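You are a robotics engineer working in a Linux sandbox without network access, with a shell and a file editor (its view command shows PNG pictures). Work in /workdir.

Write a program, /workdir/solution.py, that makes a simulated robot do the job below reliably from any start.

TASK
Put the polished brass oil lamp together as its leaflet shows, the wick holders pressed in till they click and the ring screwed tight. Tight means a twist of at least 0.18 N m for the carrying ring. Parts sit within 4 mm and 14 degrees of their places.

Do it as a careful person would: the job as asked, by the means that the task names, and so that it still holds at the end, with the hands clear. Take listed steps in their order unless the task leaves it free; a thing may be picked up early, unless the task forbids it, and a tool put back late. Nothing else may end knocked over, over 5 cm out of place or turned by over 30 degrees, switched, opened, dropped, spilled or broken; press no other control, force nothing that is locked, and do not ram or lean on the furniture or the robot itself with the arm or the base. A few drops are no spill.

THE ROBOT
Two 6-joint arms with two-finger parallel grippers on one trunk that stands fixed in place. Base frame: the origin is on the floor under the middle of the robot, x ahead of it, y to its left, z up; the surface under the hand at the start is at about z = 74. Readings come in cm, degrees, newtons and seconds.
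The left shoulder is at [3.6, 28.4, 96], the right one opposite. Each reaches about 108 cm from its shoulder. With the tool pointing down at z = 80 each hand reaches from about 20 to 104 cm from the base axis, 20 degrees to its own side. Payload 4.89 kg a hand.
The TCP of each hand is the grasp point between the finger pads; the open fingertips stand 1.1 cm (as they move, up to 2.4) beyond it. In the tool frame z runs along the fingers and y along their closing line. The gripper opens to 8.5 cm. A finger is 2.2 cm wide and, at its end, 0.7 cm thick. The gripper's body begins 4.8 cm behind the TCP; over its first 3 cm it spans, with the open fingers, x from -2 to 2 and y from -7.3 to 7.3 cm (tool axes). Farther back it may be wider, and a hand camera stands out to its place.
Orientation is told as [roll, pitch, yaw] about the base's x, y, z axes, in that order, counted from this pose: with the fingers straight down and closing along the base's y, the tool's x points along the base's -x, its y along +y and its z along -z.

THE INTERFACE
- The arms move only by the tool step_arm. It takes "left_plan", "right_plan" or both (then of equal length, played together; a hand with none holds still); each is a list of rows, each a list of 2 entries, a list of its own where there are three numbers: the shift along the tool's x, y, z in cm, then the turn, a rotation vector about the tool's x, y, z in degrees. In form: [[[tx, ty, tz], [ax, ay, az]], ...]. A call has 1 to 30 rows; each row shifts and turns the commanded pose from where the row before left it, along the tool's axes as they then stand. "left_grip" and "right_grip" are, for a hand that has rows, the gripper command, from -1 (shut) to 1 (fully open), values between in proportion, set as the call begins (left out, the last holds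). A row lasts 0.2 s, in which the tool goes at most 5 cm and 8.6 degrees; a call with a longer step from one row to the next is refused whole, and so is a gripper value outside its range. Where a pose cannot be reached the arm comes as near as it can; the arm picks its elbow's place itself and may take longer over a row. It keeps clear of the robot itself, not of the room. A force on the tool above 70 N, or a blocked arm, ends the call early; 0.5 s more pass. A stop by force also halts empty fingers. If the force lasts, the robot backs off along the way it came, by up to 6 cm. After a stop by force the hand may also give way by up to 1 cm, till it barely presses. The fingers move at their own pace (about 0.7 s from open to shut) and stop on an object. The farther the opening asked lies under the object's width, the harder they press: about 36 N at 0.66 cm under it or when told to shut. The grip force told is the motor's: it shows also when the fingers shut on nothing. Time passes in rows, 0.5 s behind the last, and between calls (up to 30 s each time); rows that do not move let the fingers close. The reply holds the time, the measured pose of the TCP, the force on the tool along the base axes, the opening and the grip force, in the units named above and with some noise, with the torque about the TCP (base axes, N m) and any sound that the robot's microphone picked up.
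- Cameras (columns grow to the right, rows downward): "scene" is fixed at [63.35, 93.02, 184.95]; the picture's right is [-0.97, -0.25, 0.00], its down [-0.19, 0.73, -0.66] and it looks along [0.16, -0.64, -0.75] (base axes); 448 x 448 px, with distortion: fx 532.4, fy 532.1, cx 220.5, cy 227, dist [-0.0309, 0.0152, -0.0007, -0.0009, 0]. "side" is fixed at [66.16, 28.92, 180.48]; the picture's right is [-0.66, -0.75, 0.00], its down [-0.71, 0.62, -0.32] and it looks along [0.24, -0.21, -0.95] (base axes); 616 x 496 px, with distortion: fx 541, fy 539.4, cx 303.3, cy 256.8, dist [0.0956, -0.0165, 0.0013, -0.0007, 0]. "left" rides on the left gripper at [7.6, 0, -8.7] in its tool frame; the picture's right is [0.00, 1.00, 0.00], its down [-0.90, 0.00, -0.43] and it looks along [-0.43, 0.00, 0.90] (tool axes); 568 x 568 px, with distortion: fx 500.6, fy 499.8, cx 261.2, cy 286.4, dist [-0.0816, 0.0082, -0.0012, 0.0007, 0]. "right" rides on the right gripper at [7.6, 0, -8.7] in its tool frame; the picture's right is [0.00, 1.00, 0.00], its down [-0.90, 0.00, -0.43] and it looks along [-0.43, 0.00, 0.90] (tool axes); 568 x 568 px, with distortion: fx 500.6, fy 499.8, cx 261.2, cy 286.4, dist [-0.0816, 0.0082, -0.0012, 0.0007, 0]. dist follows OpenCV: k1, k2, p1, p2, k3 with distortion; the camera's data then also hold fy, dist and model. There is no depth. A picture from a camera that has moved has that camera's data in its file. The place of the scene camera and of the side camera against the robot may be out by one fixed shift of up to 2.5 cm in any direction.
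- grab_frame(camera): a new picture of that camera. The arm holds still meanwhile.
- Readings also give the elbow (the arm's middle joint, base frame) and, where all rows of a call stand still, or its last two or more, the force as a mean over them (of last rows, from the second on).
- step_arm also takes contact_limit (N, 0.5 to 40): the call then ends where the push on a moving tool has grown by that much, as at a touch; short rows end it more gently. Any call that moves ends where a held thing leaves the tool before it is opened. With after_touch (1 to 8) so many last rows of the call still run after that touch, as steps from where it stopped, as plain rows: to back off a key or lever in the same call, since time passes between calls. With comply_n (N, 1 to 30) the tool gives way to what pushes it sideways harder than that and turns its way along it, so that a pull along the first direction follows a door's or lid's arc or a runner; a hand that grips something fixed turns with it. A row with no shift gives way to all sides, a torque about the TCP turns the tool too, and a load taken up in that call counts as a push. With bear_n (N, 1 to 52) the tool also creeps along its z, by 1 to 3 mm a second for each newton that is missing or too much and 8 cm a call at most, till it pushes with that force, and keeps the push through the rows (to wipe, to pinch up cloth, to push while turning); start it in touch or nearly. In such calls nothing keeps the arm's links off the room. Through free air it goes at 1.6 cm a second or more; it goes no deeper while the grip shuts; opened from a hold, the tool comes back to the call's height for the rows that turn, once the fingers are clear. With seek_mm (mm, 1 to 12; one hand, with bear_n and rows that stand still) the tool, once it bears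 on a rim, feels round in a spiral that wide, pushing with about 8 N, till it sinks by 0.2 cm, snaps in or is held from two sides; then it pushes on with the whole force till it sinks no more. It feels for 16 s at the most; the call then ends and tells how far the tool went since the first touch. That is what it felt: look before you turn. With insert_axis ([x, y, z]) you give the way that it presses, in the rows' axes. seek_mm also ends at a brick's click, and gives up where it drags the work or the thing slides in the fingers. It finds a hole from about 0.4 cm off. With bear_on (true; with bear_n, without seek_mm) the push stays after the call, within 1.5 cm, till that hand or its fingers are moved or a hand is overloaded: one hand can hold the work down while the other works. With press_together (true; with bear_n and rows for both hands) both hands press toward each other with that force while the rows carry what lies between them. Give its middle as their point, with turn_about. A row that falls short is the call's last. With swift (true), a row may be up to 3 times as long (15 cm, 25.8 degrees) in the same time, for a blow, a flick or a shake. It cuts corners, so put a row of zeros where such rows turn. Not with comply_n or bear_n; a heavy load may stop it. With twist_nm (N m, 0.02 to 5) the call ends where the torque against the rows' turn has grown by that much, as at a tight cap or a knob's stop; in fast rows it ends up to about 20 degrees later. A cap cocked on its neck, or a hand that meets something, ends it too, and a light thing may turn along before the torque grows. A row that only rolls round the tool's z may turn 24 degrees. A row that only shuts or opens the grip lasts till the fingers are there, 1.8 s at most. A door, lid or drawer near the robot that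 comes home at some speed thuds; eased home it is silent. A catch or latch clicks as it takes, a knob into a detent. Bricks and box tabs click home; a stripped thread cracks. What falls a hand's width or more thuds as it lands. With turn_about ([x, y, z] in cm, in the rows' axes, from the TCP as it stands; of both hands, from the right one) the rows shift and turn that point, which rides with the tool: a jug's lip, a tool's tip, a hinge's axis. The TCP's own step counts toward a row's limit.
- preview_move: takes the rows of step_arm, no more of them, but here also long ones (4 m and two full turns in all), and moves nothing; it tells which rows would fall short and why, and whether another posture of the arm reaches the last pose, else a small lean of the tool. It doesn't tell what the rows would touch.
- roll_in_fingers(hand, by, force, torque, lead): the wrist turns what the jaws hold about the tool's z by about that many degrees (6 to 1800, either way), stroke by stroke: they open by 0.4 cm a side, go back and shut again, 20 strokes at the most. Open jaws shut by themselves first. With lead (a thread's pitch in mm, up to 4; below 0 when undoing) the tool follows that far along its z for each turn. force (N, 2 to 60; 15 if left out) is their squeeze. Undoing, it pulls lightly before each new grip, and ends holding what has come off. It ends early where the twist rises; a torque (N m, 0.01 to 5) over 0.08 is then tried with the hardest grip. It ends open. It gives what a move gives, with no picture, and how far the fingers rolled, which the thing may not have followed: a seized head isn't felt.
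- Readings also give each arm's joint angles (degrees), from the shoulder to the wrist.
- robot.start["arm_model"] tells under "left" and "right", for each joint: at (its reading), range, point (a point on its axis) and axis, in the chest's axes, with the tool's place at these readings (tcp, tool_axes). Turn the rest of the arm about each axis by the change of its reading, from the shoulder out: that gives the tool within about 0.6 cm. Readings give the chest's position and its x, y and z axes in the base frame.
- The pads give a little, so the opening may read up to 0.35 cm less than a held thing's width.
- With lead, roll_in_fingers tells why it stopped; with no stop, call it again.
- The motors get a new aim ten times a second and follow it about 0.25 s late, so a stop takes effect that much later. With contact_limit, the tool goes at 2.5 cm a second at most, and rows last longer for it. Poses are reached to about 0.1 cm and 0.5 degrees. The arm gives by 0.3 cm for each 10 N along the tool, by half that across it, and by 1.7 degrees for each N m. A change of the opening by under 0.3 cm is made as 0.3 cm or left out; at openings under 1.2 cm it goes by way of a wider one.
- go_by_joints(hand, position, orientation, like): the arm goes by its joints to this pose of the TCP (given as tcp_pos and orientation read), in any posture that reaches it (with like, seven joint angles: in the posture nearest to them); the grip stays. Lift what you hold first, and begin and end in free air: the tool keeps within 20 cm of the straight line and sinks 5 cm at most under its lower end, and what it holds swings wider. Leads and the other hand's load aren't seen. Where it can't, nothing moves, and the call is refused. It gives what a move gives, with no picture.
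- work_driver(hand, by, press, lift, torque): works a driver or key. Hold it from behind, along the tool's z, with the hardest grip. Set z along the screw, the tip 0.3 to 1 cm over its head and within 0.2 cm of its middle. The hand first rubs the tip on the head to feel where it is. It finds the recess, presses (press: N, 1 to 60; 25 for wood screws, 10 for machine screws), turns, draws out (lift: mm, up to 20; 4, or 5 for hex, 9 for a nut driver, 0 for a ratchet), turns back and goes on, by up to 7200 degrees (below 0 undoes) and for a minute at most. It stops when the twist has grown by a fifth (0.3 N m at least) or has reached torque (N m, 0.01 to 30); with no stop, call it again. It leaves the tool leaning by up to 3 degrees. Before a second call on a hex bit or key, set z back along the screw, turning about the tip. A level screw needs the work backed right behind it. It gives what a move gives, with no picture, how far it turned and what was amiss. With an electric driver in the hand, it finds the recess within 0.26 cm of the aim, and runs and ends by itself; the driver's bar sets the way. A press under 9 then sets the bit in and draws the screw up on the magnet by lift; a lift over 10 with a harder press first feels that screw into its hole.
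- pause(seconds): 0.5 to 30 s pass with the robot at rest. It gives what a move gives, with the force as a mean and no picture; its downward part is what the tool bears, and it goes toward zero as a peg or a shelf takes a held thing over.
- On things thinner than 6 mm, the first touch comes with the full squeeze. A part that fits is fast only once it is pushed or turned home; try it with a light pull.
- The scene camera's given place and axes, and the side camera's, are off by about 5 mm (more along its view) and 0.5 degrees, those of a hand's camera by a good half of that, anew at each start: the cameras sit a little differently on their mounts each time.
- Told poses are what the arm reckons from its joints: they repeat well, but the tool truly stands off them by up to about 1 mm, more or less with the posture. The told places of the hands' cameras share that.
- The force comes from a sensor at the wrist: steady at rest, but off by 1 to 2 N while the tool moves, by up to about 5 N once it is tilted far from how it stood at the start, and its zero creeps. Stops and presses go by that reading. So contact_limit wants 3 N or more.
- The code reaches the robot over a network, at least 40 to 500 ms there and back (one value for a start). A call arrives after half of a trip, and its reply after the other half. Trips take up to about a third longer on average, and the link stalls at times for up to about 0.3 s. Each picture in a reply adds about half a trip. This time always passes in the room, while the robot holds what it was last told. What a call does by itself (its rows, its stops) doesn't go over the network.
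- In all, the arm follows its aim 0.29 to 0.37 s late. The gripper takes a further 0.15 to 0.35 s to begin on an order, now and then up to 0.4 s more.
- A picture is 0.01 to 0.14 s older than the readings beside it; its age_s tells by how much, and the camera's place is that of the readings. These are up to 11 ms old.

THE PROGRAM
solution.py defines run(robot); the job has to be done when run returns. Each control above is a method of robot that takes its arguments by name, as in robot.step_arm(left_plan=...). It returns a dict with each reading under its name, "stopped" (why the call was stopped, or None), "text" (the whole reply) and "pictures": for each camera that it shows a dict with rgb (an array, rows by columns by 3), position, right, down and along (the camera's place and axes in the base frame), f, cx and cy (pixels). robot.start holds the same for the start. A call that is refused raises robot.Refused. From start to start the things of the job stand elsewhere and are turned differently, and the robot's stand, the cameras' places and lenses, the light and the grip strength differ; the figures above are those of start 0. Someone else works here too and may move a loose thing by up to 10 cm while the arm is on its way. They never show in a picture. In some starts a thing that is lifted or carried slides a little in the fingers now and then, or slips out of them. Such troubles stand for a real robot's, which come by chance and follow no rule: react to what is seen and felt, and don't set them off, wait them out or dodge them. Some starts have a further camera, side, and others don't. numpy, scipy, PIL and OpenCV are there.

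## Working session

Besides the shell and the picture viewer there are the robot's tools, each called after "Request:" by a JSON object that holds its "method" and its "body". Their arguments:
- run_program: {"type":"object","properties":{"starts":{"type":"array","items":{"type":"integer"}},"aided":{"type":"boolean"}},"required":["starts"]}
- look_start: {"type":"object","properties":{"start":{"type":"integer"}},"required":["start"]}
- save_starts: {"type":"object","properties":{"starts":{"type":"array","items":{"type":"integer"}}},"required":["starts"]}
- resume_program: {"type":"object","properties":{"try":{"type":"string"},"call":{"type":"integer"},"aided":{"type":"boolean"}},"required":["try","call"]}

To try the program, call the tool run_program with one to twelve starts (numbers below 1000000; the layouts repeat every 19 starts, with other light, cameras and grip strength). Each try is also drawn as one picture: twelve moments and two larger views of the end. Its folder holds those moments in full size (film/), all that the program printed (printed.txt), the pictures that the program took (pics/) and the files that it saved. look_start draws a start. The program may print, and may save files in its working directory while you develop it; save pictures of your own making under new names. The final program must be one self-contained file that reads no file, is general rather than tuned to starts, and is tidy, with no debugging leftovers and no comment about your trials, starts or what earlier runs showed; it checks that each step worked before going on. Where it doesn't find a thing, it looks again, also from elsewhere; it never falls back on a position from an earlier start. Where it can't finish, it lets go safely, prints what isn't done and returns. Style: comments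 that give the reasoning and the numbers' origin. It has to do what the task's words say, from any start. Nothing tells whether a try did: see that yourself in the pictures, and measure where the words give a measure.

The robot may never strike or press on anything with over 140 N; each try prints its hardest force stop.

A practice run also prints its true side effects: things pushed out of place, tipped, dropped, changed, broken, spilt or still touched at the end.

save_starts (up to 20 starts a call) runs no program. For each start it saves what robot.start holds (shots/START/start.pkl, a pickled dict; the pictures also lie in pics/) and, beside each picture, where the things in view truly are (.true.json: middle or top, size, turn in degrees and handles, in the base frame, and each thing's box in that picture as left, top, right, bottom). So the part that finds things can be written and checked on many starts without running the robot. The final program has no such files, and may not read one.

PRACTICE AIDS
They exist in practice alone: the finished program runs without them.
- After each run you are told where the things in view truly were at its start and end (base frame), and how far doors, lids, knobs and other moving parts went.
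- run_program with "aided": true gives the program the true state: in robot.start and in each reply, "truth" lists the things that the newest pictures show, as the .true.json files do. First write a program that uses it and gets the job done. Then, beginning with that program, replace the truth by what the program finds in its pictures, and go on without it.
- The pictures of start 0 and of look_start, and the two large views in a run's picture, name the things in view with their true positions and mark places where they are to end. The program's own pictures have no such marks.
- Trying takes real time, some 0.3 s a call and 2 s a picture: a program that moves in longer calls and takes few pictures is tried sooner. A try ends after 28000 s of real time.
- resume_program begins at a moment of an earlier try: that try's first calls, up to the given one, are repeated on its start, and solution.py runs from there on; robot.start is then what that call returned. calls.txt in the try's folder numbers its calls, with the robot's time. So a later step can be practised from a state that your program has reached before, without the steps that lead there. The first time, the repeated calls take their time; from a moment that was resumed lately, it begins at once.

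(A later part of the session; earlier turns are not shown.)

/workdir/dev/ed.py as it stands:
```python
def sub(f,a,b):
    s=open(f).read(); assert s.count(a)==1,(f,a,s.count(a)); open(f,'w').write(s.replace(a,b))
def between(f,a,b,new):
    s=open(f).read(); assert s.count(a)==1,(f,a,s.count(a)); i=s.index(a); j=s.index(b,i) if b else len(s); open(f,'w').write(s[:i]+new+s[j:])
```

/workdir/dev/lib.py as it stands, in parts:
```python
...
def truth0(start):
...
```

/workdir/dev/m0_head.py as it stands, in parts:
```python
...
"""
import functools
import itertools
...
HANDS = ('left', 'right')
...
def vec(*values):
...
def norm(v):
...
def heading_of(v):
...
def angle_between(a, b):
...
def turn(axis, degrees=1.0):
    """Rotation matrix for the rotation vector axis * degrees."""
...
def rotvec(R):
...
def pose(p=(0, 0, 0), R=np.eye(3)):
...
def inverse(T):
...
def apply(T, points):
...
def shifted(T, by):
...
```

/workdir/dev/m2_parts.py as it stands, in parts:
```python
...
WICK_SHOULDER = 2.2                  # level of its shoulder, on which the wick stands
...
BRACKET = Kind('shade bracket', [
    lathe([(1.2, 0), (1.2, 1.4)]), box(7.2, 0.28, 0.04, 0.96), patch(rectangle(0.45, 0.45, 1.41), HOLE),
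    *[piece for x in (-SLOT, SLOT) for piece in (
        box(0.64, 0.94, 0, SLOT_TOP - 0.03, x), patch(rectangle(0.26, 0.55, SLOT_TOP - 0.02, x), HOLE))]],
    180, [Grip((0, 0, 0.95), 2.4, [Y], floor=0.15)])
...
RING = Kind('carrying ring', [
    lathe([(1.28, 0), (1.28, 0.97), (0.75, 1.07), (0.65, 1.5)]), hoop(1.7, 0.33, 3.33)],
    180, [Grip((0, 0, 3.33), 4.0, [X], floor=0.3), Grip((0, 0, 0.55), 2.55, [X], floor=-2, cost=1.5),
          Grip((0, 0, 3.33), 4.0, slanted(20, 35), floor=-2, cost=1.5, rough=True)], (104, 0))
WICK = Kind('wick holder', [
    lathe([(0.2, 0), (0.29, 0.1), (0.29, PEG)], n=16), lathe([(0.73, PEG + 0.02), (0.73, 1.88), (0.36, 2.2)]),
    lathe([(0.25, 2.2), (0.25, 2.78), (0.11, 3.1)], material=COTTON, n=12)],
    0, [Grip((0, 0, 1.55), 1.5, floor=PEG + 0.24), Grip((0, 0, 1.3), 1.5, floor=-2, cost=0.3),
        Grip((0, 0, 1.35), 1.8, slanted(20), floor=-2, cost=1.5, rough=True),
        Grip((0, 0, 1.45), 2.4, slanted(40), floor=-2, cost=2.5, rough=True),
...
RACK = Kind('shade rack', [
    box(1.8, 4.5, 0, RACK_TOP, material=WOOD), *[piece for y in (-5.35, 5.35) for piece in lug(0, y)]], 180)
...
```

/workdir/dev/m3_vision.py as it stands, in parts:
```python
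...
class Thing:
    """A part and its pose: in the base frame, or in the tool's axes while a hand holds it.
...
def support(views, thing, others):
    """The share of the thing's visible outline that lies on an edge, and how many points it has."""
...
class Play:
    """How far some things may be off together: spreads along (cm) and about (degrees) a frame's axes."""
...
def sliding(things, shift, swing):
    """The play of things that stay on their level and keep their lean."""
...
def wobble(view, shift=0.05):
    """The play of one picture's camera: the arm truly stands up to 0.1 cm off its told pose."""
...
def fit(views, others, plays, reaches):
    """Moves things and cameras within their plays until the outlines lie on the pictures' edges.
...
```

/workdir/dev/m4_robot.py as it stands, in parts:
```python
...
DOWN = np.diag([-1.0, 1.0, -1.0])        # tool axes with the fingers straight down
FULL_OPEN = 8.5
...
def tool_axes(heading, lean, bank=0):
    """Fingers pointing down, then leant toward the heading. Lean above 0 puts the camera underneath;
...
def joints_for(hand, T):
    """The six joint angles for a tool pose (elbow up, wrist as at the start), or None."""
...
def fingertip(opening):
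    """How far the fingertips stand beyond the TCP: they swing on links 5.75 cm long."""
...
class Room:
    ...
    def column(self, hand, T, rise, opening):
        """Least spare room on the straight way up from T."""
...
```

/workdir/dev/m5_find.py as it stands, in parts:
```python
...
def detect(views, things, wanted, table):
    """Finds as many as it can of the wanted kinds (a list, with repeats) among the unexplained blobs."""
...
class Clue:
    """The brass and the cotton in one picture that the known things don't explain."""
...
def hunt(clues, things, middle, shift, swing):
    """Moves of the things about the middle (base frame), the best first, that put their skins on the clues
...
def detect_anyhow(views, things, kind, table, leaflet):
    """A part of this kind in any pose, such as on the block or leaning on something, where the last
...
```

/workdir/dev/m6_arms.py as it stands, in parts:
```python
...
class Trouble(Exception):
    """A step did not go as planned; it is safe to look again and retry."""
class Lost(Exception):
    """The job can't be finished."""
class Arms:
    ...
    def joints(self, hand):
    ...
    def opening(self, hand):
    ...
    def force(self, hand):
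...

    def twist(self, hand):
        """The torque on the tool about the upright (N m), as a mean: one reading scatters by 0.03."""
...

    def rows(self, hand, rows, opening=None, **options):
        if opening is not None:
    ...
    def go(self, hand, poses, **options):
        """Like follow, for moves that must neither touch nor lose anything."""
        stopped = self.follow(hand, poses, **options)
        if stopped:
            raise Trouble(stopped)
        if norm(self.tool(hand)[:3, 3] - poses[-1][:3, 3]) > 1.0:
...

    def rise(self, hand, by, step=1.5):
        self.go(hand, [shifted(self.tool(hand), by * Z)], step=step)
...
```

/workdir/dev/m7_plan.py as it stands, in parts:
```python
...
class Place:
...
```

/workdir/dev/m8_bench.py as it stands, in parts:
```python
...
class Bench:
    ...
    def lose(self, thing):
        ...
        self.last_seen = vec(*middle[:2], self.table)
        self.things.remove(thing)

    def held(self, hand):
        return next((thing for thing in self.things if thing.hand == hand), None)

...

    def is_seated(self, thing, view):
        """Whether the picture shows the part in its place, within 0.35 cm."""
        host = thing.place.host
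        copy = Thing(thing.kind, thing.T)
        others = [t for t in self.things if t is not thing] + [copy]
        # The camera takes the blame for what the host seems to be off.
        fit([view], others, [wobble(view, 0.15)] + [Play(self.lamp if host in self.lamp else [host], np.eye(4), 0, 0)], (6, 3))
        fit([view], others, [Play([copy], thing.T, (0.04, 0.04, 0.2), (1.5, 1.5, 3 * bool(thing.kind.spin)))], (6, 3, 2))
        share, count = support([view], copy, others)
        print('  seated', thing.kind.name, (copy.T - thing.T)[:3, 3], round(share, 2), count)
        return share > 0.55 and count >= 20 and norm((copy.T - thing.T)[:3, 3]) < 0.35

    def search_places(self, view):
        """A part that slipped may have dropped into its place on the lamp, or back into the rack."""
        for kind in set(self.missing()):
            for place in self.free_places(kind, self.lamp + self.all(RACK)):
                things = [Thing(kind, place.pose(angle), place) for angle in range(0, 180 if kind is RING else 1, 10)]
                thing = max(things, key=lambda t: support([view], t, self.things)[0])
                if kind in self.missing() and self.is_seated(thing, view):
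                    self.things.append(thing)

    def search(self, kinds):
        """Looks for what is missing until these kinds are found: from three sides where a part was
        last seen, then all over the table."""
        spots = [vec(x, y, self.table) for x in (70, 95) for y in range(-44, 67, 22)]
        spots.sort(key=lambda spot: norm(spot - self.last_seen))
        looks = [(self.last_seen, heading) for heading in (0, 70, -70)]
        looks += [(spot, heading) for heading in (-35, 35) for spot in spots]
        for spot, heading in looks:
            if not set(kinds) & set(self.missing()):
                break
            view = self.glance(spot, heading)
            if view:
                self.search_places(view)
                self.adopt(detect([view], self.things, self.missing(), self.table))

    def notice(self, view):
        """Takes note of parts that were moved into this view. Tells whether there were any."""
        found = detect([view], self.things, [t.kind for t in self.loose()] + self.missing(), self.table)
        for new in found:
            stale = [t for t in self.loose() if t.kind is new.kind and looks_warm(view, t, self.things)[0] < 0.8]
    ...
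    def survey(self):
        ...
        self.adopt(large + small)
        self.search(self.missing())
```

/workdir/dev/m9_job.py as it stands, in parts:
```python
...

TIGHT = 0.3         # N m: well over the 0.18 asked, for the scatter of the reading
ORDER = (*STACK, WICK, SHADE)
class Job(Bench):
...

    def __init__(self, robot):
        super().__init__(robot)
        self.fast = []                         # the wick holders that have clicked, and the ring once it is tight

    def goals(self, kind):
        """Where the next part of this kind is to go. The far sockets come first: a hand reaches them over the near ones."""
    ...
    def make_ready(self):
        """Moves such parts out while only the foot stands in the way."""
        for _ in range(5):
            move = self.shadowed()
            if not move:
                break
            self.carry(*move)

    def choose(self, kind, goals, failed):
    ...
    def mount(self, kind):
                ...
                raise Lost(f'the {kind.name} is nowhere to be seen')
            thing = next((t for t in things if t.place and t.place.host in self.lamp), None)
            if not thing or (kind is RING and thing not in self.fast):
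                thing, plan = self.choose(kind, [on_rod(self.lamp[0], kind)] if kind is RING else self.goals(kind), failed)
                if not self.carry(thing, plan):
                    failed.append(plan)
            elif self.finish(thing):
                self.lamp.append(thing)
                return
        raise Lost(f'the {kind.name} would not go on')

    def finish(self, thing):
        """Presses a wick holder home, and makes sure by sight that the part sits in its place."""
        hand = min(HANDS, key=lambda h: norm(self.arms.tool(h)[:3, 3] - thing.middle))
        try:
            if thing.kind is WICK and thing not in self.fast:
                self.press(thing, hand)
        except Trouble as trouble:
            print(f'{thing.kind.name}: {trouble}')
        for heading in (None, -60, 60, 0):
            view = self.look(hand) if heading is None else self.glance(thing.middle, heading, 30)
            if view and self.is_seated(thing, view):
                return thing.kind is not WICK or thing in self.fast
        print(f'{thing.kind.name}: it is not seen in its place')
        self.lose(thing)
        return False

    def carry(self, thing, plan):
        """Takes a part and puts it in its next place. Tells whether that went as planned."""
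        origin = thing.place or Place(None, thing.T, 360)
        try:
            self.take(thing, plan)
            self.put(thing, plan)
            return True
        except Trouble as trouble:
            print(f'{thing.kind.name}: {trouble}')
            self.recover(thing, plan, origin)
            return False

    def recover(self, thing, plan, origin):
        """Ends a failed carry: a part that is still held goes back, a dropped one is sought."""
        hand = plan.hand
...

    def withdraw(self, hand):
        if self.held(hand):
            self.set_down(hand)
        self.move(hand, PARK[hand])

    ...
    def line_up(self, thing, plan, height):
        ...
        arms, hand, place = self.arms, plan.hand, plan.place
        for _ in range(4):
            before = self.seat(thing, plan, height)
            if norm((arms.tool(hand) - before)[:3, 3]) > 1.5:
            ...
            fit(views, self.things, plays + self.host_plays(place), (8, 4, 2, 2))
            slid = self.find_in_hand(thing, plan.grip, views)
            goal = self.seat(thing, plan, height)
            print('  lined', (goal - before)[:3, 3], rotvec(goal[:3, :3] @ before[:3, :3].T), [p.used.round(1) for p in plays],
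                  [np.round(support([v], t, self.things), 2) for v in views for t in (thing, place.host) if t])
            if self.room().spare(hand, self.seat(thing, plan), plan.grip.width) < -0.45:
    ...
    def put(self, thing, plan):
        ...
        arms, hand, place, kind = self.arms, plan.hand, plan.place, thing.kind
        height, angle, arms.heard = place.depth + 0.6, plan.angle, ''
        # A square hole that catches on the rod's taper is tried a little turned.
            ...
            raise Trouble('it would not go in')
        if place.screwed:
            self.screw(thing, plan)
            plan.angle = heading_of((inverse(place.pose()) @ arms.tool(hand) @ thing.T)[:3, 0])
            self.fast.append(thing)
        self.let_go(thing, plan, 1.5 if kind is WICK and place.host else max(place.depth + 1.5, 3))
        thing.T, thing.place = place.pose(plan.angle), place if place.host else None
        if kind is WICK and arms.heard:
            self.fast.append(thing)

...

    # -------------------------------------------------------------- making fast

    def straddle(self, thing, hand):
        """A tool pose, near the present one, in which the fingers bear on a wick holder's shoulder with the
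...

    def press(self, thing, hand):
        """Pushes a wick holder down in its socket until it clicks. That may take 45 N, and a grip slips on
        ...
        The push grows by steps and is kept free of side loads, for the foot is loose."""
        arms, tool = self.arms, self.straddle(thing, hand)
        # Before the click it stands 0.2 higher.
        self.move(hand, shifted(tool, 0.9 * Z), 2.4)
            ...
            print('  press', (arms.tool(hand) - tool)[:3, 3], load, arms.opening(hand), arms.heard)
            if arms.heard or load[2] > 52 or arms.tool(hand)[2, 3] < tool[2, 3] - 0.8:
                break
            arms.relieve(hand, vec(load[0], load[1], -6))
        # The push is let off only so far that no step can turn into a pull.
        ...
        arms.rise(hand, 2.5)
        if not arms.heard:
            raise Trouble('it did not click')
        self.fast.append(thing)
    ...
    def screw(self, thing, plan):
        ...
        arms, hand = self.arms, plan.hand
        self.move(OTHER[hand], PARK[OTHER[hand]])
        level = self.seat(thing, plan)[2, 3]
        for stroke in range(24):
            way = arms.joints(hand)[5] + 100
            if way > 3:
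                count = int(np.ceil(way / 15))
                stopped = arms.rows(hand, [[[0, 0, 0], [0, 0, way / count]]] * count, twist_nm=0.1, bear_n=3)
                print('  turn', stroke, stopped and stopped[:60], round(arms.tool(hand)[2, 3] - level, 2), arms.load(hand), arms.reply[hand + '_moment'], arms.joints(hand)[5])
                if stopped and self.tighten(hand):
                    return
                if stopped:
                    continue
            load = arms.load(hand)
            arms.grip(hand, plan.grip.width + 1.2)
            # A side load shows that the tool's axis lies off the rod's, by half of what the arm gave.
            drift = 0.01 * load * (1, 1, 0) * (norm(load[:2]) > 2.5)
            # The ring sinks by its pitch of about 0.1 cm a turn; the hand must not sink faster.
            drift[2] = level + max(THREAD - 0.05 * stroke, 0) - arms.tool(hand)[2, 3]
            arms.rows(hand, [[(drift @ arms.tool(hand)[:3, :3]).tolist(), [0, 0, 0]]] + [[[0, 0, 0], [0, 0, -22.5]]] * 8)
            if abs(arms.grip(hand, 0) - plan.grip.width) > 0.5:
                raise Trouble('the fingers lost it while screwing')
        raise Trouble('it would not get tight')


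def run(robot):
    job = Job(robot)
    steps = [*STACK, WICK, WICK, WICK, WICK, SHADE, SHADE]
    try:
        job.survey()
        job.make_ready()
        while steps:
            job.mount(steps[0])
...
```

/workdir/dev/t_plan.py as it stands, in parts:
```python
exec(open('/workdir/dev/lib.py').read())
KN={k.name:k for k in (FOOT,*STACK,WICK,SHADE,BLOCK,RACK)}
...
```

```bash
cd /workdir/dev; cat > /tmp/e.py <<'E'
import sys; sys.path.insert(0,'/workdir/dev')
from ed import *
f='m6_arms.py'
between(f,'    def twist(self, hand):','    def rows(','')
between(f,'''        stopped = self.follow(hand, poses, **options)
        if stopped:
            raise Trouble(stopped)''','    def rise(','''        # Rows count from the commanded pose. If something had held the tool off that, the first try ends short.
        for way in (poses, poses[-1:]):
            stopped = self.follow(hand, way, **options)
            short = norm(self.tool(hand)[:3, 3] - poses[-1][:3, 3])
            if stopped or short > 3:
                break
            if short < 1:
                return
        raise Trouble(stopped or f'the {hand} hand fell short of its goal')

''')

f='m8_bench.py'
sub(f,'''        self.things.remove(thing)

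    def held''','''        self.things.remove(thing)
        thing.hand = None

    def held''')
sub(f,'''                self.move(OTHER[hand], PARK[OTHER[hand]])
        return None
''','''                try:
                    self.move(OTHER[hand], PARK[OTHER[hand]])
                except Trouble:
                    break
        return None

    def find_lamp(self, views):
        """The foot is loose. If these pictures don't show the lamp where it was, seeks it up to 11 cm
        around. Tells whether it was found elsewhere."""
        def agreement():
            shares, counts = np.array([support(views, part, self.things) for part in self.lamp]).T
            return shares @ counts / max(counts.sum(), 60), shares[counts >= 60].min(initial=1)

        overall, worst = agreement()
        if worst > 0.55:
            return False
        parts = {t: t.T for t in self.things if t in self.lamp or (t.place and t.place.host in self.lamp)}
        clues = [Clue(view, [t for t in self.things if t not in parts]) for view in views]
        # Without the bracket it is round, and these clues can't tell its turn.
        swing = 60 if self.all(BRACKET) and self.all(BRACKET)[0] in parts else 0
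        move = hunt(clues, self.lamp, self.lamp[0].middle, (11, 11, 0), (0, 0, swing))[0]
        for part in parts:
            part.T = move @ part.T
        fit(views, self.things, [sliding(list(parts), 0.3, 5)], (8, 5, 3, 2))
        print('  find_lamp', overall, worst, agreement(), (self.lamp[0].T - parts[self.lamp[0]])[:3, 3], rotvec(self.lamp[0].T[:3, :3] @ parts[self.lamp[0]][:3, :3].T))
        if agreement()[0] > max(overall + 0.08, 0.65):
            return True
        for part, T in parts.items():
            part.T = T
        return False
''')
between(f,'    def is_seated(','    def notice(','''    def is_seated(self, thing, view):
        """Whether the picture shows the part in its place, within 0.35 cm."""
        host = thing.place.host
        others = [t for t in self.things if t is not thing]
        # The camera takes the blame for what the host seems to be off.
        fit([view], others + [thing], [wobble(view, 0.15), Play(self.lamp if host in self.lamp else [host], np.eye(4), 0, 0)], (6, 3))
        if thing.kind is RING:
            turns = [Thing(RING, thing.place.pose(angle)) for angle in range(0, 180, 6)]
            thing.T = max(turns, key=lambda ring: support([view], ring, others)[0]).T
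        copy = Thing(thing.kind, thing.T)
        fit([view], others, [Play([copy], thing.T, (0.04, 0.04, 0.2), (1.5, 1.5, 3 * bool(thing.kind.spin)))], (6, 3, 2))
        share, count = support([view], copy, others)
        print('  seated', thing.kind.name, (copy.T - thing.T)[:3, 3], round(share, 2), count)
        return share > 0.55 and count >= 20 and norm((copy.T - thing.T)[:3, 3]) < 0.35

    def recognise(self, views):
        """Takes note of the missing things that the last of these pictures shows. A part that slipped may
        have dropped into its place on the lamp, back into the rack, onto the table or onto something."""
        for kind in dict.fromkeys(self.missing()):
            for place in self.free_places(kind, self.lamp + self.all(RACK)):
                thing = Thing(kind, place.pose(), place)
                if kind in self.missing() and self.is_seated(thing, views[-1]):
                    self.things.append(thing)
        # It takes a second picture to tell whether a part lies flat on the table.
        for thing in detect(views[-1:], self.things, self.missing(), self.table):
            fit(views, self.things, [sliding([thing], 0.3, 3)], (4, 2))
            shares = [share for share, count in (support([view], thing, self.things) for view in views) if count >= 20]
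            print('  detected', thing.kind.name, thing.middle, np.round(shares, 2))
            if len(shares) > 1 and min(shares) > 0.68:
                self.adopt([thing])
        for kind in dict.fromkeys(self.missing()) if len(views) > 1 else ():
            thing = kind.grips and detect_anyhow(views, self.things, kind, self.table, self.leaflet)
            if thing:
                print('  anyhow', kind.name, thing.middle, angle_between(thing.T[:3, 2], Z))
                # On its thread or short of its click, a part stands a little high in its place.
                thing.place = next((place for place in self.free_places(kind, self.lamp) if thing.T[2, 2] > 0.97
                                    and norm(thing.T[:3, 3] - place.pose()[:3, 3]) < (0.9 if place.screwed else 0.4)), None)
                self.things.append(thing)

    def search(self, kinds):
        """Looks for what is missing until these kinds are found: from all sides where a part was
        last seen, then all over the table."""
        spots = [vec(x, y, self.table) for x in (70, 95) for y in range(-44, 67, 22)]
        spots.sort(key=lambda spot: norm(spot - self.last_seen))
        looks = [(self.last_seen, heading, dip) for heading, dip in ((0, 62), (70, 62), (-70, 62), (-30, 40), (30, 40))]
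        looks += [(spot, heading, 62) for spot in spots for heading in (-35, 35)]
        views = []
        for look in looks:
            if not set(kinds) & set(self.missing()):
                break
            view = self.glance(*look)
            if view:
                views = views[-2:] + [view]
                self.recognise(views)

''')

f='m9_job.py'
sub(f,'TIGHT = 0.3         # N m: well over the 0.18 asked, for the scatter of the reading','TIGHT = 0.26        # N m: well over the 0.18 asked, and under the 0.4 or so that turns the foot on the table')
between(f,'''    def __init__(self, robot):
        super()''','    def goals(','')
between(f,'''            thing = next((t for t in things if t.place''','''    def withdraw(''','''            thing = next((t for t in things if t.place and t.place.host in self.lamp), None)
            if not thing:
                thing, plan = self.choose(kind, self.goals(kind), failed)
                if not self.carry(thing, plan):
                    failed.append(plan)
            elif self.finish(thing):
                self.lamp.append(thing)
                return
        raise Lost(f'the {kind.name} would not go on')

    def finish(self, thing):
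        """Presses a wick holder home or screws the ring tight, and makes sure by sight that the part sits in its place."""
        fast, views = True, []
        try:
            if thing.kind is WICK:
                self.press(thing)
            elif thing.kind is RING:
                self.screw(thing)
        except Trouble as trouble:
            print(f'{thing.kind.name}: {trouble}')
            fast = False
        hand = min(HANDS, key=lambda h: norm(self.arms.tool(h)[:3, 3] - thing.middle))
        for heading in (None, -60, 60, 0):
            view = self.look(hand) if heading is None else self.glance(thing.middle, heading, 30)
            if view:
                views.append(view)
                self.find_lamp(views)
                if self.is_seated(thing, view):
                    return fast
        print(f'{thing.kind.name}: it is not seen in its place')
        self.lose(thing)
        return False

    def carry(self, thing, plan):
        """Takes a part and puts it in its next place. Tells whether that went as planned. If not,
        a part that is still held goes back, and one that is lost is sought."""
        origin = thing.place or Place(None, thing.T, 360)
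        try:
            self.take(thing, plan)
            self.put(thing, plan)
            return True
        except Trouble as trouble:
            print(f'{thing.kind.name}: {trouble}')
        if thing.hand:
            # Fingers that have just lost a part are still closing.
            self.arms.grip(plan.hand, 0)
            with contextlib.suppress(Trouble):
                if self.holds(plan):
                    self.put(thing, Transfer(0, plan.hand, plan.grip, thing.T, plan.opening, origin, 0))
            self.empty(plan.hand)
        self.search([thing.kind])
        return False

    def empty(self, hand):
        """Gives up the part that a hand had. If it is still there, it is lowered until something bears it."""
        arms, thing = self.arms, self.held(hand)
        if thing:
            if arms.grip(hand, 0) > 0.07:
                tool = arms.tool(hand)
                arms.follow(hand, [shifted(tool, (self.table - tool[2, 3]) * Z)], step=0.5, contact_limit=5)
            self.lose(thing)
            arms.grip(hand, min(arms.opening(hand) + 1.5, FULL_OPEN))
            arms.rise(hand, 3)

''')
sub(f,'''        if self.held(hand):
            self.set_down(hand)
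''','''        self.empty(hand)
''')
sub(f,'''            slid = self.find_in_hand(thing, plan.grip, views)
''','''            slid = self.find_in_hand(thing, plan.grip, views)
            if place.host in self.lamp and self.find_lamp(views):
                continue
''')
sub(f,'for _ in range(4):\n            before = self.seat','for _ in range(5):\n            before = self.seat')
sub(f,"height, angle, arms.heard = place.depth + 0.6, plan.angle, ''","height, angle = place.depth + 0.6, plan.angle")
between(f,'''        if place.screwed:
            self.screw(thing, plan)''','''    # -------------------------------------------------------------- making fast''','''        if place.screwed:
            self.stroke(hand)
            plan.angle = heading_of((inverse(place.pose()) @ arms.tool(hand) @ thing.T)[:3, 0])
        thing.T, thing.hand, thing.place = place.pose(plan.angle), None, place if place.host else None
        arms.grip(hand, plan.opening)
        arms.rise(hand, 1.5 if kind in (WICK, RING) and place.host else max(place.depth + 1.5, 3), 2)

''')
sub(f,'''    def press(self, thing, hand):''','''    def press(self, thing):''')
sub(f,'''        arms, tool = self.arms, self.straddle(thing, hand)
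''','''        arms, (hand, tool) = self.arms, self.straddle(thing)
''')
between(f,'    def straddle(','    def press(','''    def straddle(self, thing):
        """A hand and a pose near its present one in which the fingers bear on a wick holder's shoulder with the
        wick between them: level, by their lower edges, or upright, by their tips. Slanted, they would slide off."""
        room, tip = self.room([thing]), fingertip(0.5)
        ways = [(lean, (1.1, 0, tip - 0.9)) for lean in (90, 84, 78)] + [(lean, (0, 0, tip)) for lean in (0, 10, -10)]
        for hand in sorted(HANDS, key=lambda h: norm(self.arms.tool(h)[:3, 3] - thing.middle)):
            now = self.arms.tool(hand)
            tools = [pose(apply(thing.T, WICK_SHOULDER * Z), tool_axes(heading, lean)) @ pose(-vec(*contact))
                     for lean, contact in ways for heading in heading_of(now[:3, 1]) + np.arange(0, 360, 15)]
            for tool in sorted(tools, key=lambda T: strain(hand, T) + norm(rotvec(now[:3, :3].T @ T[:3, :3])) / 40):
                if room.column(hand, shifted(tool, -0.3 * Z), 2, 2.4) >= 0:
                    return hand, tool
        raise Trouble('there is no room to press it')

''')
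sub(f,'''            if arms.heard or load[2] > 52 or arms.tool(hand)[2, 3] < tool[2, 3] - 0.8:
                break
''','''            # One that bears more than any click takes is home already.
            home = arms.heard or load[2] > 50
            if home or arms.tool(hand)[2, 3] < tool[2, 3] - 0.8:
                break
''')
between(f,'''        if not arms.heard:
            raise Trouble('it did not click')''','''def run(robot):''','''        if not home:
            raise Trouble('it did not click')

    def stroke(self, hand):
        """Turns the held ring on under a light push until the last joint reads -100 degrees, which leaves it
        60 for the tightening. Tells whether the twist rose. That stop comes 0.3 s late, hence the slow rows."""
        way = min(self.arms.joints(hand)[5] + 100, 225)
        count = int(np.ceil(way / 7.5))
        return way > 3 and self.arms.rows(hand, [[[0, 0, 0], [0, 0, way / count]]] * count, twist_nm=0.1, bear_n=3)

    def tighten(self, hand):
        """Turns the ring on by steps of 3 degrees, with each of which its twist grows by about 0.03 N m. That is
        read at once, for it fades at rest, and over three steps, for a reading scatters by 0.03."""
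        arms, twists = self.arms, [0, 0]
        for n in range(18):
            arms.rows(hand, [[[0, 0, 0], [0, 0, 1.5]]] * 2)
            twists.append(arms.reply[hand + '_moment'][2])
            twist = np.mean(twists[-3:])
            print('  twist', twists[-1], arms.joints(hand)[5], arms.opening(hand), arms.heard)
            if twist > TIGHT or (n > 4 and twist < 0.07):
                break
        # A twist that grows no more turns the whole lamp.
        return twist > TIGHT - 0.05

    def screw(self, thing):
        """Screws the ring down in half turns, after each of which the fingers find it as before. They pinch
        its hoop by the faces, like a key's bow; held by its rim it would twist out of them."""
        arms, wide = self.arms, 5.6                    # the hoop is 4.1 across
        # At this height the pads cover the hoop's top and end over its neck.
        point = apply(thing.place.pose(), 4.7 * Z)
        ways = [(hand, pose(point, tool_axes(heading_of(thing.T[:3, 0]) + half, 0))) for hand in HANDS for half in (0, 180)]
        hand, tool = min(ways, key=lambda way: strain(*way) + norm(arms.tool(way[0])[:3, 3] - point) / 20)
        self.move(OTHER[hand], PARK[OTHER[hand]])
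        self.move(hand, tool, wide)
        try:
            for _ in range(24):
                if not 0.3 < arms.grip(hand, 0) < 1.1:
                    raise Trouble('the fingers missed its hoop')
                stopped = self.stroke(hand)
                print('  turn', stopped and stopped[:60], round(arms.tool(hand)[2, 3] - point[2], 2), arms.force(hand), arms.reply[hand + '_moment'], arms.joints(hand)[5], arms.opening(hand))
                if stopped and self.tighten(hand):
                    return
                if arms.joints(hand)[5] < -90:
                    load = arms.force(hand)
                    arms.grip(hand, wide)
                    # A side load shows that the tool's axis lies off the rod's, by half of what the arm gave.
                    load = (load - arms.force(hand)) * (1, 1, 0)
                    shift = 0.007 * load * (norm(load) > 2.5) + (point - arms.tool(hand)[:3, 3]) * Z
                    arms.rows(hand, [[(shift @ arms.tool(hand)[:3, :3]).tolist(), [0, 0, 0]]] + [[[0, 0, 0], [0, 0, -22.5]]] * 8)
            raise Trouble('it would not get tight')
        finally:
            arms.grip(hand, wide)
            arms.rise(hand, 2.5)


''')
sub('m0_head.py','import functools','import contextlib\nimport functools')
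E
python3 /tmp/e.py; sed -n '/def mount/,/def finish/p' m9_job.py; sed -n '/def put/,/def straddle/p' m9_job.py
```

```text
    def mount(self, kind):
        """Gets one part of this kind onto the lamp, with new tries after any trouble."""
        failed = []
        for _ in range(16):
            if not any(t.kind is kind for t in self.loose()):
                self.search([kind])
            things = [t for t in self.loose() if t.kind is kind]
            if not things:
                raise Lost(f'the {kind.name} is nowhere to be seen')
            thing = next((t for t in things if t.place and t.place.host in self.lamp), None)
            if not thing:
                thing, plan = self.choose(kind, self.goals(kind), failed)
                if not self.carry(thing, plan):
                    failed.append(plan)
            elif self.finish(thing):
                self.lamp.append(thing)
                return
        raise Lost(f'the {kind.name} would not go on')

    def finish(self, thing):
    def put(self, thing, plan):
        """Takes the held part to its place, works it in and lets go."""
        arms, hand, place, kind = self.arms, plan.hand, plan.place, thing.kind
        height, angle = place.depth + 0.6, plan.angle
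        # A square hole that catches on the rod's taper is tried a little turned.
        for more in (0, 0, 5, -5, 10, -10) if kind in (BRACKET, FONT) else (0, 0, 0):
            plan.angle = angle + more
            self.line_up(thing, plan, height)
            if self.lower(thing, plan):
                break
            arms.go(hand, [shifted(arms.tool(hand), (self.seat(thing, plan, height) - arms.tool(hand))[2, 3] * Z)], step=0.7)
        else:
            raise Trouble('it would not go in')
        if place.screwed:
            self.stroke(hand)
            plan.angle = heading_of((inverse(place.pose()) @ arms.tool(hand) @ thing.T)[:3, 0])
        thing.T, thing.hand, thing.place = place.pose(plan.angle), None, place if place.host else None
        arms.grip(hand, plan.opening)
        arms.rise(hand, 1.5 if kind in (WICK, RING) and place.host else max(place.depth + 1.5, 3), 2)

    # -------------------------------------------------------------- making fast

    def straddle(self, thing):
```

```bash
cd /workdir/dev; cat > /tmp/e.py <<'E'
import sys; sys.path.insert(0,'/workdir/dev')
from ed import *
f='m9_job.py'
between(f,'    def mount(self, kind):','    def finish(','''    def mount(self, kind):
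        """Gets one part of this kind onto the lamp, with new tries after any trouble."""
        failed = []
        for _ in range(16):
            try:
                if self.advance(kind, failed):
                    return
            except Trouble as trouble:
                print(f'{kind.name}: {trouble}')
        raise Lost(f'the {kind.name} would not go on')

    def advance(self, kind, failed):
        """Does what is next for a part of this kind: a carry, or making it fast. Tells whether it is done."""
        for hand in HANDS:
            self.empty(hand)
        if not any(t.kind is kind for t in self.loose()):
            self.search([kind])
        things = [t for t in self.loose() if t.kind is kind]
        if not things:
            raise Lost(f'the {kind.name} is nowhere to be seen')
        for thing in things:
            if thing.place and thing.place.host in self.lamp:
                return self.finish(thing)
        thing, plan = self.choose(kind, self.goals(kind), failed)
        if not self.carry(thing, plan):
            failed.append(plan)
        return False

''')
sub(f,'''                if self.is_seated(thing, view):
                    return fast
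''','''                if self.is_seated(thing, view):
                    self.lamp += [thing] if fast else []
                    return fast
''')
sub(f,'''            move = self.shadowed()
            if not move:
                break
            self.carry(*move)''','''            move = self.shadowed()
            if not move:
                break
            with contextlib.suppress(Trouble):
                self.carry(*move)''')
sub('m8_bench.py','''        self.search(self.missing())
''','''        self.search(self.missing())
        if not self.lamp:
            raise Lost('the lamp foot is nowhere to be seen')
''')
E
python3 /tmp/e.py; time python3 t_plan.py 0 3 7 2>&1 | cut -c1-400; ./mk.sh e5.py
```

```text
0 [86.  5.] 60s EARLY wick holder [88. -6. 75.] g0 lh-26 l8->[68. 28. 75.] (13s) ring: R0[h23 l-0>h30 l-0 b0.6 c0.9] L0[h30 l-48>h-30 l56 b0.4 c1.7] L0[h-30 l0>h-15 l0 b2.5 c1.5] | lder: L0[h57 l-12>h-45 l78 b0.2 c2.4] | lder: R0[h119 l-12>h45 l78 b0.2 c2.6] | lder: L0[h-101 l-8>h-15 l82 b0.3 c2.1] | lder: R0[h-180 l-8>h15 l82 b0.3 c2.3] worst stack []
3 [81. 10.] 49s (2s) ring: L0[h-22 l0>h0 l-0 b0.6 c0.9] L0[h0 l-48>h0 l56 b0.4 c1.5] L0[h0 l0>h-15 l0 b1.1 c0.7] | lder: R0[h-15 l-12>h45 l78 b0.2 c2.2] | lder: L0[h91 l-8>h-45 l82 b0.4 c2.4] | lder: R0[h98 l-8>h30 l82 b0.3 c2.0] | lder: R0[h88 l-8>h30 l82 b0.3 c2.4] worst stack []
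7 [81. 10.] 41s (2s) ring: R0[h-84 l-48>h30 l56 b0.4 c1.8] L0[h30 l0>h-15 l0 b1.1 c0.8] | lder: L0[h127 l-12>h-45 l78 b0.2 c2.7] | lder: R0[h135 l-12>h45 l78 b0.2 c2.6] | lder: L0[h-90 l48>h0 l48 b0.4 c2.5] L0[h0 l-8>h15 l82 b0.4 c1.8] | lder: R1[h158 l-44>h-60 l-44 b0.4 c2.8] R0[h-60 l-8>h30 l82 b0.3 c2.0] worst stack []
real	2m30.848s
user	2m30.485s
sys	0m0.064s
```

```bash
cd /workdir/dev; python3 - <<'E'
from lib import *
feet=set()
for s in range(19):
    for t in truth0(s):
        if t['name']=='lamp foot': feet.add(tuple(t['centre'][:2]))
for f in sorted(feet):
    print(f,[max([z for z in np.arange(90,115,.25) if joints_for(h,pose((*f,z),DOWN)) is not None],default=None) for h in HANDS])
E
python3 - <<'E'
import sys; sys.path.insert(0,'/workdir/dev')
from ed import *
sub('/workdir/dev/m9_job.py','''            arms.grip(hand, wide)
            arms.rise(hand, 2.5)
''','''            arms.grip(hand, wide)
''')
E
./mk.sh e5.py
```

```text
(81.0, 5.0) [np.float64(108.75), np.float64(96.75)]
(81.0, 10.0) [np.float64(112.5), None]
(81.0, 15.0) [np.float64(114.75), None]
(81.0, 20.0) [np.float64(114.75), None]
(86.0, 5.0) [np.float64(98.0), None]
(86.0, 15.0) [np.float64(107.0), None]
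```

Request:
{"method": "run_program", "body": {"starts": [100,101,103,105,107,108,109,114], "aided": true}}

```text
start 100: the program ran to its end; ended at 1087 s after 476 calls; force stops 0; side effects: none; picture: runs/016_start100/film.png
truly, at the start (base frame, cm): baluster middle [65.6, 25.1, 76.3], turned 5.0 degrees; drip pan middle [78.6, 27.1, 74.9], turned 49.0 degrees; shade bracket middle [71.4, 40.3, 74.7], turned 179.0 degrees; oil font middle [87.2, -4.7, 75.8], turned 22.0 degrees; font lid middle [64.0, 18.3, 76.1], turned -77.0 degrees; lamp shade middle [85.0, -24.2, 78.6], turned -90.0 degrees; lamp shade middle [85.0, -29.8, 78.6], turned -90.0 degrees; wick holder middle [97.0, -22.3, 74.7], turned -156.0 degrees; wick holder middle [61.8, -7.6, 74.7], turned 136.0 degrees; wick holder middle [83.9, -15.2, 74.7], turned 128.0 degrees; wick holder middle [92.5, -33.8, 74.7], turned -13.0 degrees; carrying ring middle [94.6, 19.4, 74.9], turned 152.0 degrees; lamp foot middle [81.0, 10.0, 83.5], turned -90.0 degrees
truly, at the end (base frame, cm): baluster middle [81.1, 10.0, 78.9], turned 2.0 degrees; drip pan middle [81.1, 10.0, 82.1], turned 34.0 degrees; shade bracket middle [81.1, 10.0, 83.7], turned 88.0 degrees; oil font middle [81.1, 9.9, 86.2], turned -2.0 degrees; font lid middle [81.1, 10.0, 90.1], turned -81.0 degrees; lamp shade middle [80.9, 2.4, 87.4], turned -91.0 degrees; lamp shade middle [81.3, 17.6, 87.4], turned -91.0 degrees; wick holder middle [76.9, 6.1, 88.5], turned 177.0 degrees; wick holder middle [85.2, 13.8, 88.6], turned 126.0 degrees; wick holder middle [84.9, 5.8, 88.6], turned -138.0 degrees; wick holder middle [77.2, 14.1, 88.6], turned 179.0 degrees; carrying ring middle [81.1, 10.0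, 94.9], turned 49.0 degrees
174 carrying ring: stopped in row 5 (left hand): the held thing left the tool; the commanded pose is now the measured one
474 all on, t = 1076.0

start 101: the program ran to its end; ended at 1109 s after 477 calls; force stops 0; side effects: none; picture: runs/016_start101/film.png
truly, at the start (base frame, cm): baluster middle [91.8, 9.4, 76.3], turned 120.0 degrees; drip pan middle [73.6, 24.1, 74.9], turned -105.0 degrees; shade bracket middle [91.5, 40.7, 74.7], turned -91.0 degrees; oil font middle [72.1, -41.0, 75.8], turned 161.0 degrees; font lid middle [101.7, 26.9, 76.1], turned -119.0 degrees; lamp shade middle [85.0, -29.2, 78.6], turned -90.0 degrees; lamp shade middle [85.0, -34.8, 78.6], turned -90.0 degrees; wick holder middle [67.4, -5.0, 74.7], turned -52.0 degrees; wick holder middle [61.8, -16.6, 74.7], turned 31.0 degrees; wick holder middle [82.8, -13.8, 74.7], turned -91.0 degrees; wick holder middle [67.1, 5.9, 74.7], turned -17.0 degrees; carrying ring middle [82.8, -6.6, 74.9], turned 139.0 degrees; lamp foot middle [81.0, 5.0, 83.5], turned -90.0 degrees
truly, at the end (base frame, cm): baluster middle [81.1, 5.0, 78.9], turned 121.0 degrees; drip pan middle [81.0, 5.1, 82.1], turned -120.0 degrees; shade bracket middle [81.1, 5.0, 83.7], turned 90.0 degrees; oil font middle [81.0, 5.0, 86.2], turned 180.0 degrees; font lid middle [81.1, 5.0, 90.1], turned -138.0 degrees; lamp shade middle [81.1, -2.6, 87.4], turned -90.0 degrees; lamp shade middle [81.0, 12.6, 87.4], turned -90.0 degrees; wick holder middle [77.1, 9.0, 88.6], turned -81.0 degrees; wick holder middle [85.0, 1.0, 88.6], turned -135.0 degrees; wick holder middle [77.0, 1.0, 88.5], turned -175.0 degrees; wick holder middle [85.1, 9.0, 88.6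], turned 128.0 degrees; carrying ring middle [81.1, 5.0, 94.9], turned 27.0 degrees
160 carrying ring: no free way for the right hand
161 carrying ring: no free way for the left hand
369 wick holder: the fingers missed it
474 all on, t = 1096.7

start 103: the program ran to its end; ended at 1021 s after 494 calls; force stops 0; side effects: none; picture: runs/016_start103/film.png
truly, at the start (base frame, cm): baluster middle [67.8, 26.6, 76.3], turned -121.0 degrees; drip pan middle [85.6, 25.8, 74.9], turned -89.0 degrees; shade bracket middle [86.9, 38.0, 74.7], turned 172.0 degrees; oil font middle [88.4, -6.6, 75.8], turned -32.0 degrees; font lid middle [62.2, 43.8, 76.1], turned 164.0 degrees; lamp shade middle [85.0, -24.2, 78.6], turned -90.0 degrees; lamp shade middle [85.0, -29.8, 78.6], turned -90.0 degrees; wick holder middle [92.7, 7.9, 74.7], turned 2.0 degrees; wick holder middle [77.4, -38.9, 74.7], turned 151.0 degrees; wick holder middle [84.2, -17.6, 74.7], turned -143.0 degrees; wick holder middle [70.8, 0.0, 74.7], turned 158.0 degrees; carrying ring middle [70.9, -30.8, 74.9], turned -41.0 degrees; lamp foot middle [81.0, 10.0, 83.5], turned -90.0 degrees
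truly, at the end (base frame, cm): baluster middle [81.1, 9.9, 78.9], turned -139.0 degrees; drip pan middle [81.0, 9.9, 82.1], turned -110.0 degrees; shade bracket middle [81.0, 9.9, 83.7], turned 89.0 degrees; oil font middle [81.0, 9.9, 86.2], turned -1.0 degrees; font lid middle [80.9, 9.9, 90.1], turned 132.0 degrees; lamp shade middle [80.9, 2.4, 87.4], turned -91.0 degrees; lamp shade middle [81.2, 17.5, 87.4], turned -91.0 degrees; wick holder middle [85.0, 5.8, 88.6], turned 17.0 degrees; wick holder middle [77.1, 14.0, 88.5], turned -150.0 degrees; wick holder middle [77.0, 6.0, 88.5], turned -131.0 degrees; wick holder middle [85.1, 13.8, 88.6], turned 136.0 degrees; carrying ring middle [81.1, 10.0, 94.9], turned 48.0 degrees
46 wick holder: the fingers missed it
60 wick holder: stopped in row 5 (left hand): the held thing left the tool; the commanded pose is now the measured one
492 all on, t = 1010.8

start 105: the program ran to its end; ended at 1141 s after 516 calls; force stops 0; side effects: none; picture: runs/016_start105/film.png
truly, at the start (base frame, cm): baluster middle [70.4, 12.2, 76.3], turned 93.0 degrees; drip pan middle [89.0, 31.6, 74.9], turned -65.0 degrees; shade bracket middle [90.3, 55.3, 74.7], turned 70.0 degrees; oil font middle [85.3, -9.4, 75.8], turned -157.0 degrees; font lid middle [73.9, 40.3, 76.1], turned 114.0 degrees; lamp shade middle [90.0, -19.2, 78.6], turned -90.0 degrees; lamp shade middle [90.0, -24.8, 78.6], turned -90.0 degrees; wick holder middle [80.1, -27.8, 74.7], turned -156.0 degrees; wick holder middle [98.9, 9.2, 74.7], turned 17.0 degrees; wick holder middle [66.4, 26.7, 74.7], turned -77.0 degrees; wick holder middle [66.5, -18.9, 74.7], turned 35.0 degrees; carrying ring middle [67.8, -2.0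, 74.9], turned 172.0 degrees
truly, at the end (base frame, cm): baluster middle [86.1, 14.9, 78.9], turned 96.0 degrees; drip pan middle [86.0, 14.9, 82.1], turned -74.0 degrees; shade bracket middle [85.9, 14.9, 83.7], turned -87.0 degrees; oil font middle [85.9, 14.9, 86.2], turned -178.0 degrees; font lid middle [85.9, 15.0, 90.1], turned 164.0 degrees; lamp shade middle [85.6, 22.6, 87.4], turned -87.0 degrees; lamp shade middle [86.2, 7.4, 87.4], turned -88.0 degrees; wick holder middle [82.1, 10.8, 88.6], turned -133.0 degrees; wick holder middle [81.8, 18.8, 88.5], turned -140.0 degrees; wick holder middle [89.8, 19.1, 88.6], turned 139.0 degrees; wick holder middle [90.1, 11.1, 88.6], turned -133.0 degrees; carrying ring middle [86.0, 15.0, 94.9], turned 50.0 degrees
150 font lid: stopped in row 5 (left hand): the held thing left the tool; the commanded pose is now the measured one
167 font lid: stopped in row 5 (left hand): the held thing left the tool; the commanded pose is now the measured one
513 all on, t = 1127.7

start 107: the program ran to its end; ended at 959 s after 444 calls; force stops 0; side effects: none; picture: runs/016_start107/film.png
truly, at the start (base frame, cm): baluster middle [65.9, 7.8, 76.3], turned -89.0 degrees; drip pan middle [92.5, 27.6, 74.9], turned -126.0 degrees; shade bracket middle [75.3, 33.1, 74.7], turned 96.0 degrees; oil font middle [77.2, -20.5, 75.8], turned -79.0 degrees; font lid middle [69.0, 19.6, 76.1], turned -100.0 degrees; lamp shade middle [85.0, -29.2, 78.6], turned -90.0 degrees; lamp shade middle [85.0, -34.8, 78.6], turned -90.0 degrees; wick holder middle [86.2, -13.8, 74.7], turned 50.0 degrees; wick holder middle [59.0, 1.3, 74.7], turned -43.0 degrees; wick holder middle [77.0, -36.4, 74.7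], turned 109.0 degrees; wick holder middle [71.3, 10.2, 74.7], turned 77.0 degrees; carrying ring middle [81.8, -7.3, 74.9], turned 1.0 degrees; lamp foot middle [81.0, 5.0, 83.5], turned -90.0 degrees
truly, at the end (base frame, cm): baluster middle [81.5, 4.5, 78.9], turned -88.0 degrees; drip pan middle [81.4, 4.5, 82.1], turned -140.0 degrees; shade bracket middle [81.4, 4.5, 83.7], turned -88.0 degrees; oil font middle [81.4, 4.5, 86.2], turned -88.0 degrees; font lid middle [81.4, 4.5, 90.1], turned -99.0 degrees; lamp shade middle [81.1, 12.1, 87.4], turned -87.0 degrees; lamp shade middle [81.7, -3.2, 87.4], turned -88.0 degrees; wick holder middle [85.6, 0.7, 88.6], turned -134.0 degrees; wick holder middle [85.3, 8.6, 88.6], turned 136.0 degrees; wick holder middle [77.6, 0.3, 88.5], turned -164.0 degrees; wick holder middle [77.3, 8.3, 88.5], turned -148.0 degrees; carrying ring middle [81.5, 4.6, 94.9], turned 52.0 degrees
442 all on, t = 947.7

start 108: the program ran to its end; ended at 192 s after 86 calls; force stops 0; side effects: none; picture: runs/016_start108/film.png
truly, at the start (base frame, cm): baluster middle [70.4, 58.4, 76.3], turned -118.0 degrees; drip pan middle [80.2, 36.3, 74.9], turned -8.0 degrees; shade bracket middle [101.2, 54.9, 74.7], turned -52.0 degrees; oil font middle [65.8, 13.7, 75.8], turned -23.0 degrees; font lid middle [67.9, 50.0, 76.1], turned 0.0 degrees; lamp shade middle [85.0, -19.2, 78.6], turned -90.0 degrees; lamp shade middle [85.0, -24.8, 78.6], turned -90.0 degrees; wick holder middle [86.1, -5.5, 74.7], turned -159.0 degrees; wick holder middle [72.5, -17.0, 74.7], turned -60.0 degrees; wick holder middle [89.0, -12.7, 74.7], turned -175.0 degrees; wick holder middle [76.0, -1.0, 74.7], turned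 133.0 degrees; carrying ring middle [78.9, -7.7, 74.9], turned -64.0 degrees; lamp foot middle [81.0, 15.0, 83.5], turned -90.0 degrees
truly, at the end (base frame, cm): baluster middle [81.1, 15.0, 78.9], turned -158.0 degrees; drip pan middle [81.0, 15.0, 82.1], turned -18.0 degrees; shade bracket middle [109.6, 55.6, 74.7], turned -54.0 degrees; oil font middle [65.8, 13.7, 75.8], turned -23.0 degrees; font lid middle [67.9, 50.0, 76.1], turned 0.0 degrees; lamp shade middle [85.0, -19.2, 78.6], turned -90.0 degrees; lamp shade middle [85.0, -24.8, 78.6], turned -90.0 degrees; wick holder middle [86.1, -5.5, 74.7], turned -159.0 degrees; wick holder middle [72.5, -17.0, 74.7], turned -60.0 degrees; wick holder middle [89.0, -12.7, 74.7], turned -175.0 degrees; wick holder middle [76.0, -1.0, 74.7], turned 133.0 degrees; carrying ring middle [78.9, -7.7, 74.9], turned -64.0 degrees
80 shade bracket: it is not where it was
84 Stopped: no hand can get the shade bracket to its place. Not done: shade bracket, oil font, font lid, carrying ring, wick holder, wick holder, wick holder, wick holder, lamp shade, lamp shade.

start 109: the program ran to its end; ended at 1208 s after 519 calls; force stops 0; side effects: none; picture: runs/016_start109/film.png
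truly, at the start (base frame, cm): baluster middle [68.1, 36.8, 76.3], turned -157.0 degrees; drip pan middle [95.2, 23.7, 74.9], turned -155.0 degrees; shade bracket middle [110.1, 38.8, 74.7], turned -168.0 degrees; oil font middle [91.1, -16.0, 75.8], turned 150.0 degrees; font lid middle [76.1, 35.6, 76.1], turned 119.0 degrees; lamp shade middle [90.0, -29.2, 78.6], turned -90.0 degrees; lamp shade middle [90.0, -34.8, 78.6], turned -90.0 degrees; wick holder middle [75.2, -2.5, 74.7], turned -77.0 degrees; wick holder middle [96.0, -28.1, 74.7], turned -140.0 degrees; wick holder middle [79.2, -19.5, 74.7], turned 176.0 degrees; wick holder middle [108.9, -35.2, 74.7], turned -146.0 degrees; carrying ring middle [71.3, 5.8, 74.9], turned 52.0 degrees; lamp foot middle [86.0, 5.0, 83.5], turned -90.0 degrees
truly, at the end (base frame, cm): baluster middle [85.9, 5.0, 78.9], turned -175.0 degrees; drip pan middle [86.0, 5.0, 82.1], turned -172.0 degrees; shade bracket middle [86.0, 5.0, 83.7], turned 89.0 degrees; oil font middle [86.0, 5.1, 86.2], turned 179.0 degrees; font lid middle [85.9, 5.1, 90.1], turned 102.0 degrees; lamp shade middle [86.1, 12.6, 87.4], turned -91.0 degrees; lamp shade middle [85.9, -2.7, 87.4], turned -91.0 degrees; wick holder middle [90.1, 9.0, 88.6], turned 133.0 degrees; wick holder middle [82.1, 9.2, 88.6], turned 125.0 degrees; wick holder middle [89.9, 1.0, 88.6], turned -123.0 degrees; wick holder middle [81.9, 1.2, 88.6], turned -175.0 degrees; carrying ring middle [86.0, 5.1, 94.9], turned 53.0 degrees
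208 carrying ring: the left hand has no room
517 all on, t = 1195.8

start 114: the program ran to its end; ended at 1246 s after 473 calls; force stops 0; side effects: none; picture: runs/016_start114/film.png
truly, at the start (base frame, cm): baluster middle [75.8, 8.1, 76.3], turned -89.0 degrees; drip pan middle [87.3, 26.9, 74.9], turned 92.0 degrees; shade bracket middle [88.2, 45.2, 74.7], turned 58.0 degrees; oil font middle [92.2, -17.6, 75.8], turned -51.0 degrees; font lid middle [77.5, 40.2, 76.1], turned 122.0 degrees; lamp shade middle [90.0, -29.2, 78.6], turned -90.0 degrees; lamp shade middle [90.0, -34.8, 78.6], turned -90.0 degrees; wick holder middle [75.7, 19.2, 74.7], turned 57.0 degrees; wick holder middle [79.1, -34.2, 74.7], turned 119.0 degrees; wick holder middle [74.7, 1.5, 74.7], turned -101.0 degrees; wick holder middle [87.9, -6.0, 74.7], turned 154.0 degrees; carrying ring middle [78.0, -24.2, 74.9], turned 113.0 degrees
truly, at the end (base frame, cm): baluster middle [86.0, 5.0, 78.9], turned -92.0 degrees; drip pan middle [85.9, 5.0, 82.1], turned 74.0 degrees; shade bracket middle [85.9, 5.0, 83.7], turned -92.0 degrees; oil font middle [85.9, 4.9, 86.2], turned -92.0 degrees; font lid middle [85.9, 4.9, 90.1], turned 93.0 degrees; lamp shade middle [86.2, 12.5, 87.4], turned -92.0 degrees; lamp shade middle [85.6, -2.7, 87.4], turned -92.0 degrees; wick holder middle [90.0, 8.8, 88.6], turned 130.0 degrees; wick holder middle [89.8, 0.8, 88.6], turned -136.0 degrees; wick holder middle [82.0, 9.0, 88.5], turned -154.0 degrees; wick holder middle [81.8, 1.0, 88.5], turned 72.0 degrees; carrying ring middle [86.0, 5.0, 94.9], turned 50.0 degrees
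357 wick holder: no free way for the left hand
394 wick holder: it is not where it was
471 all on, t = 1233.7
```

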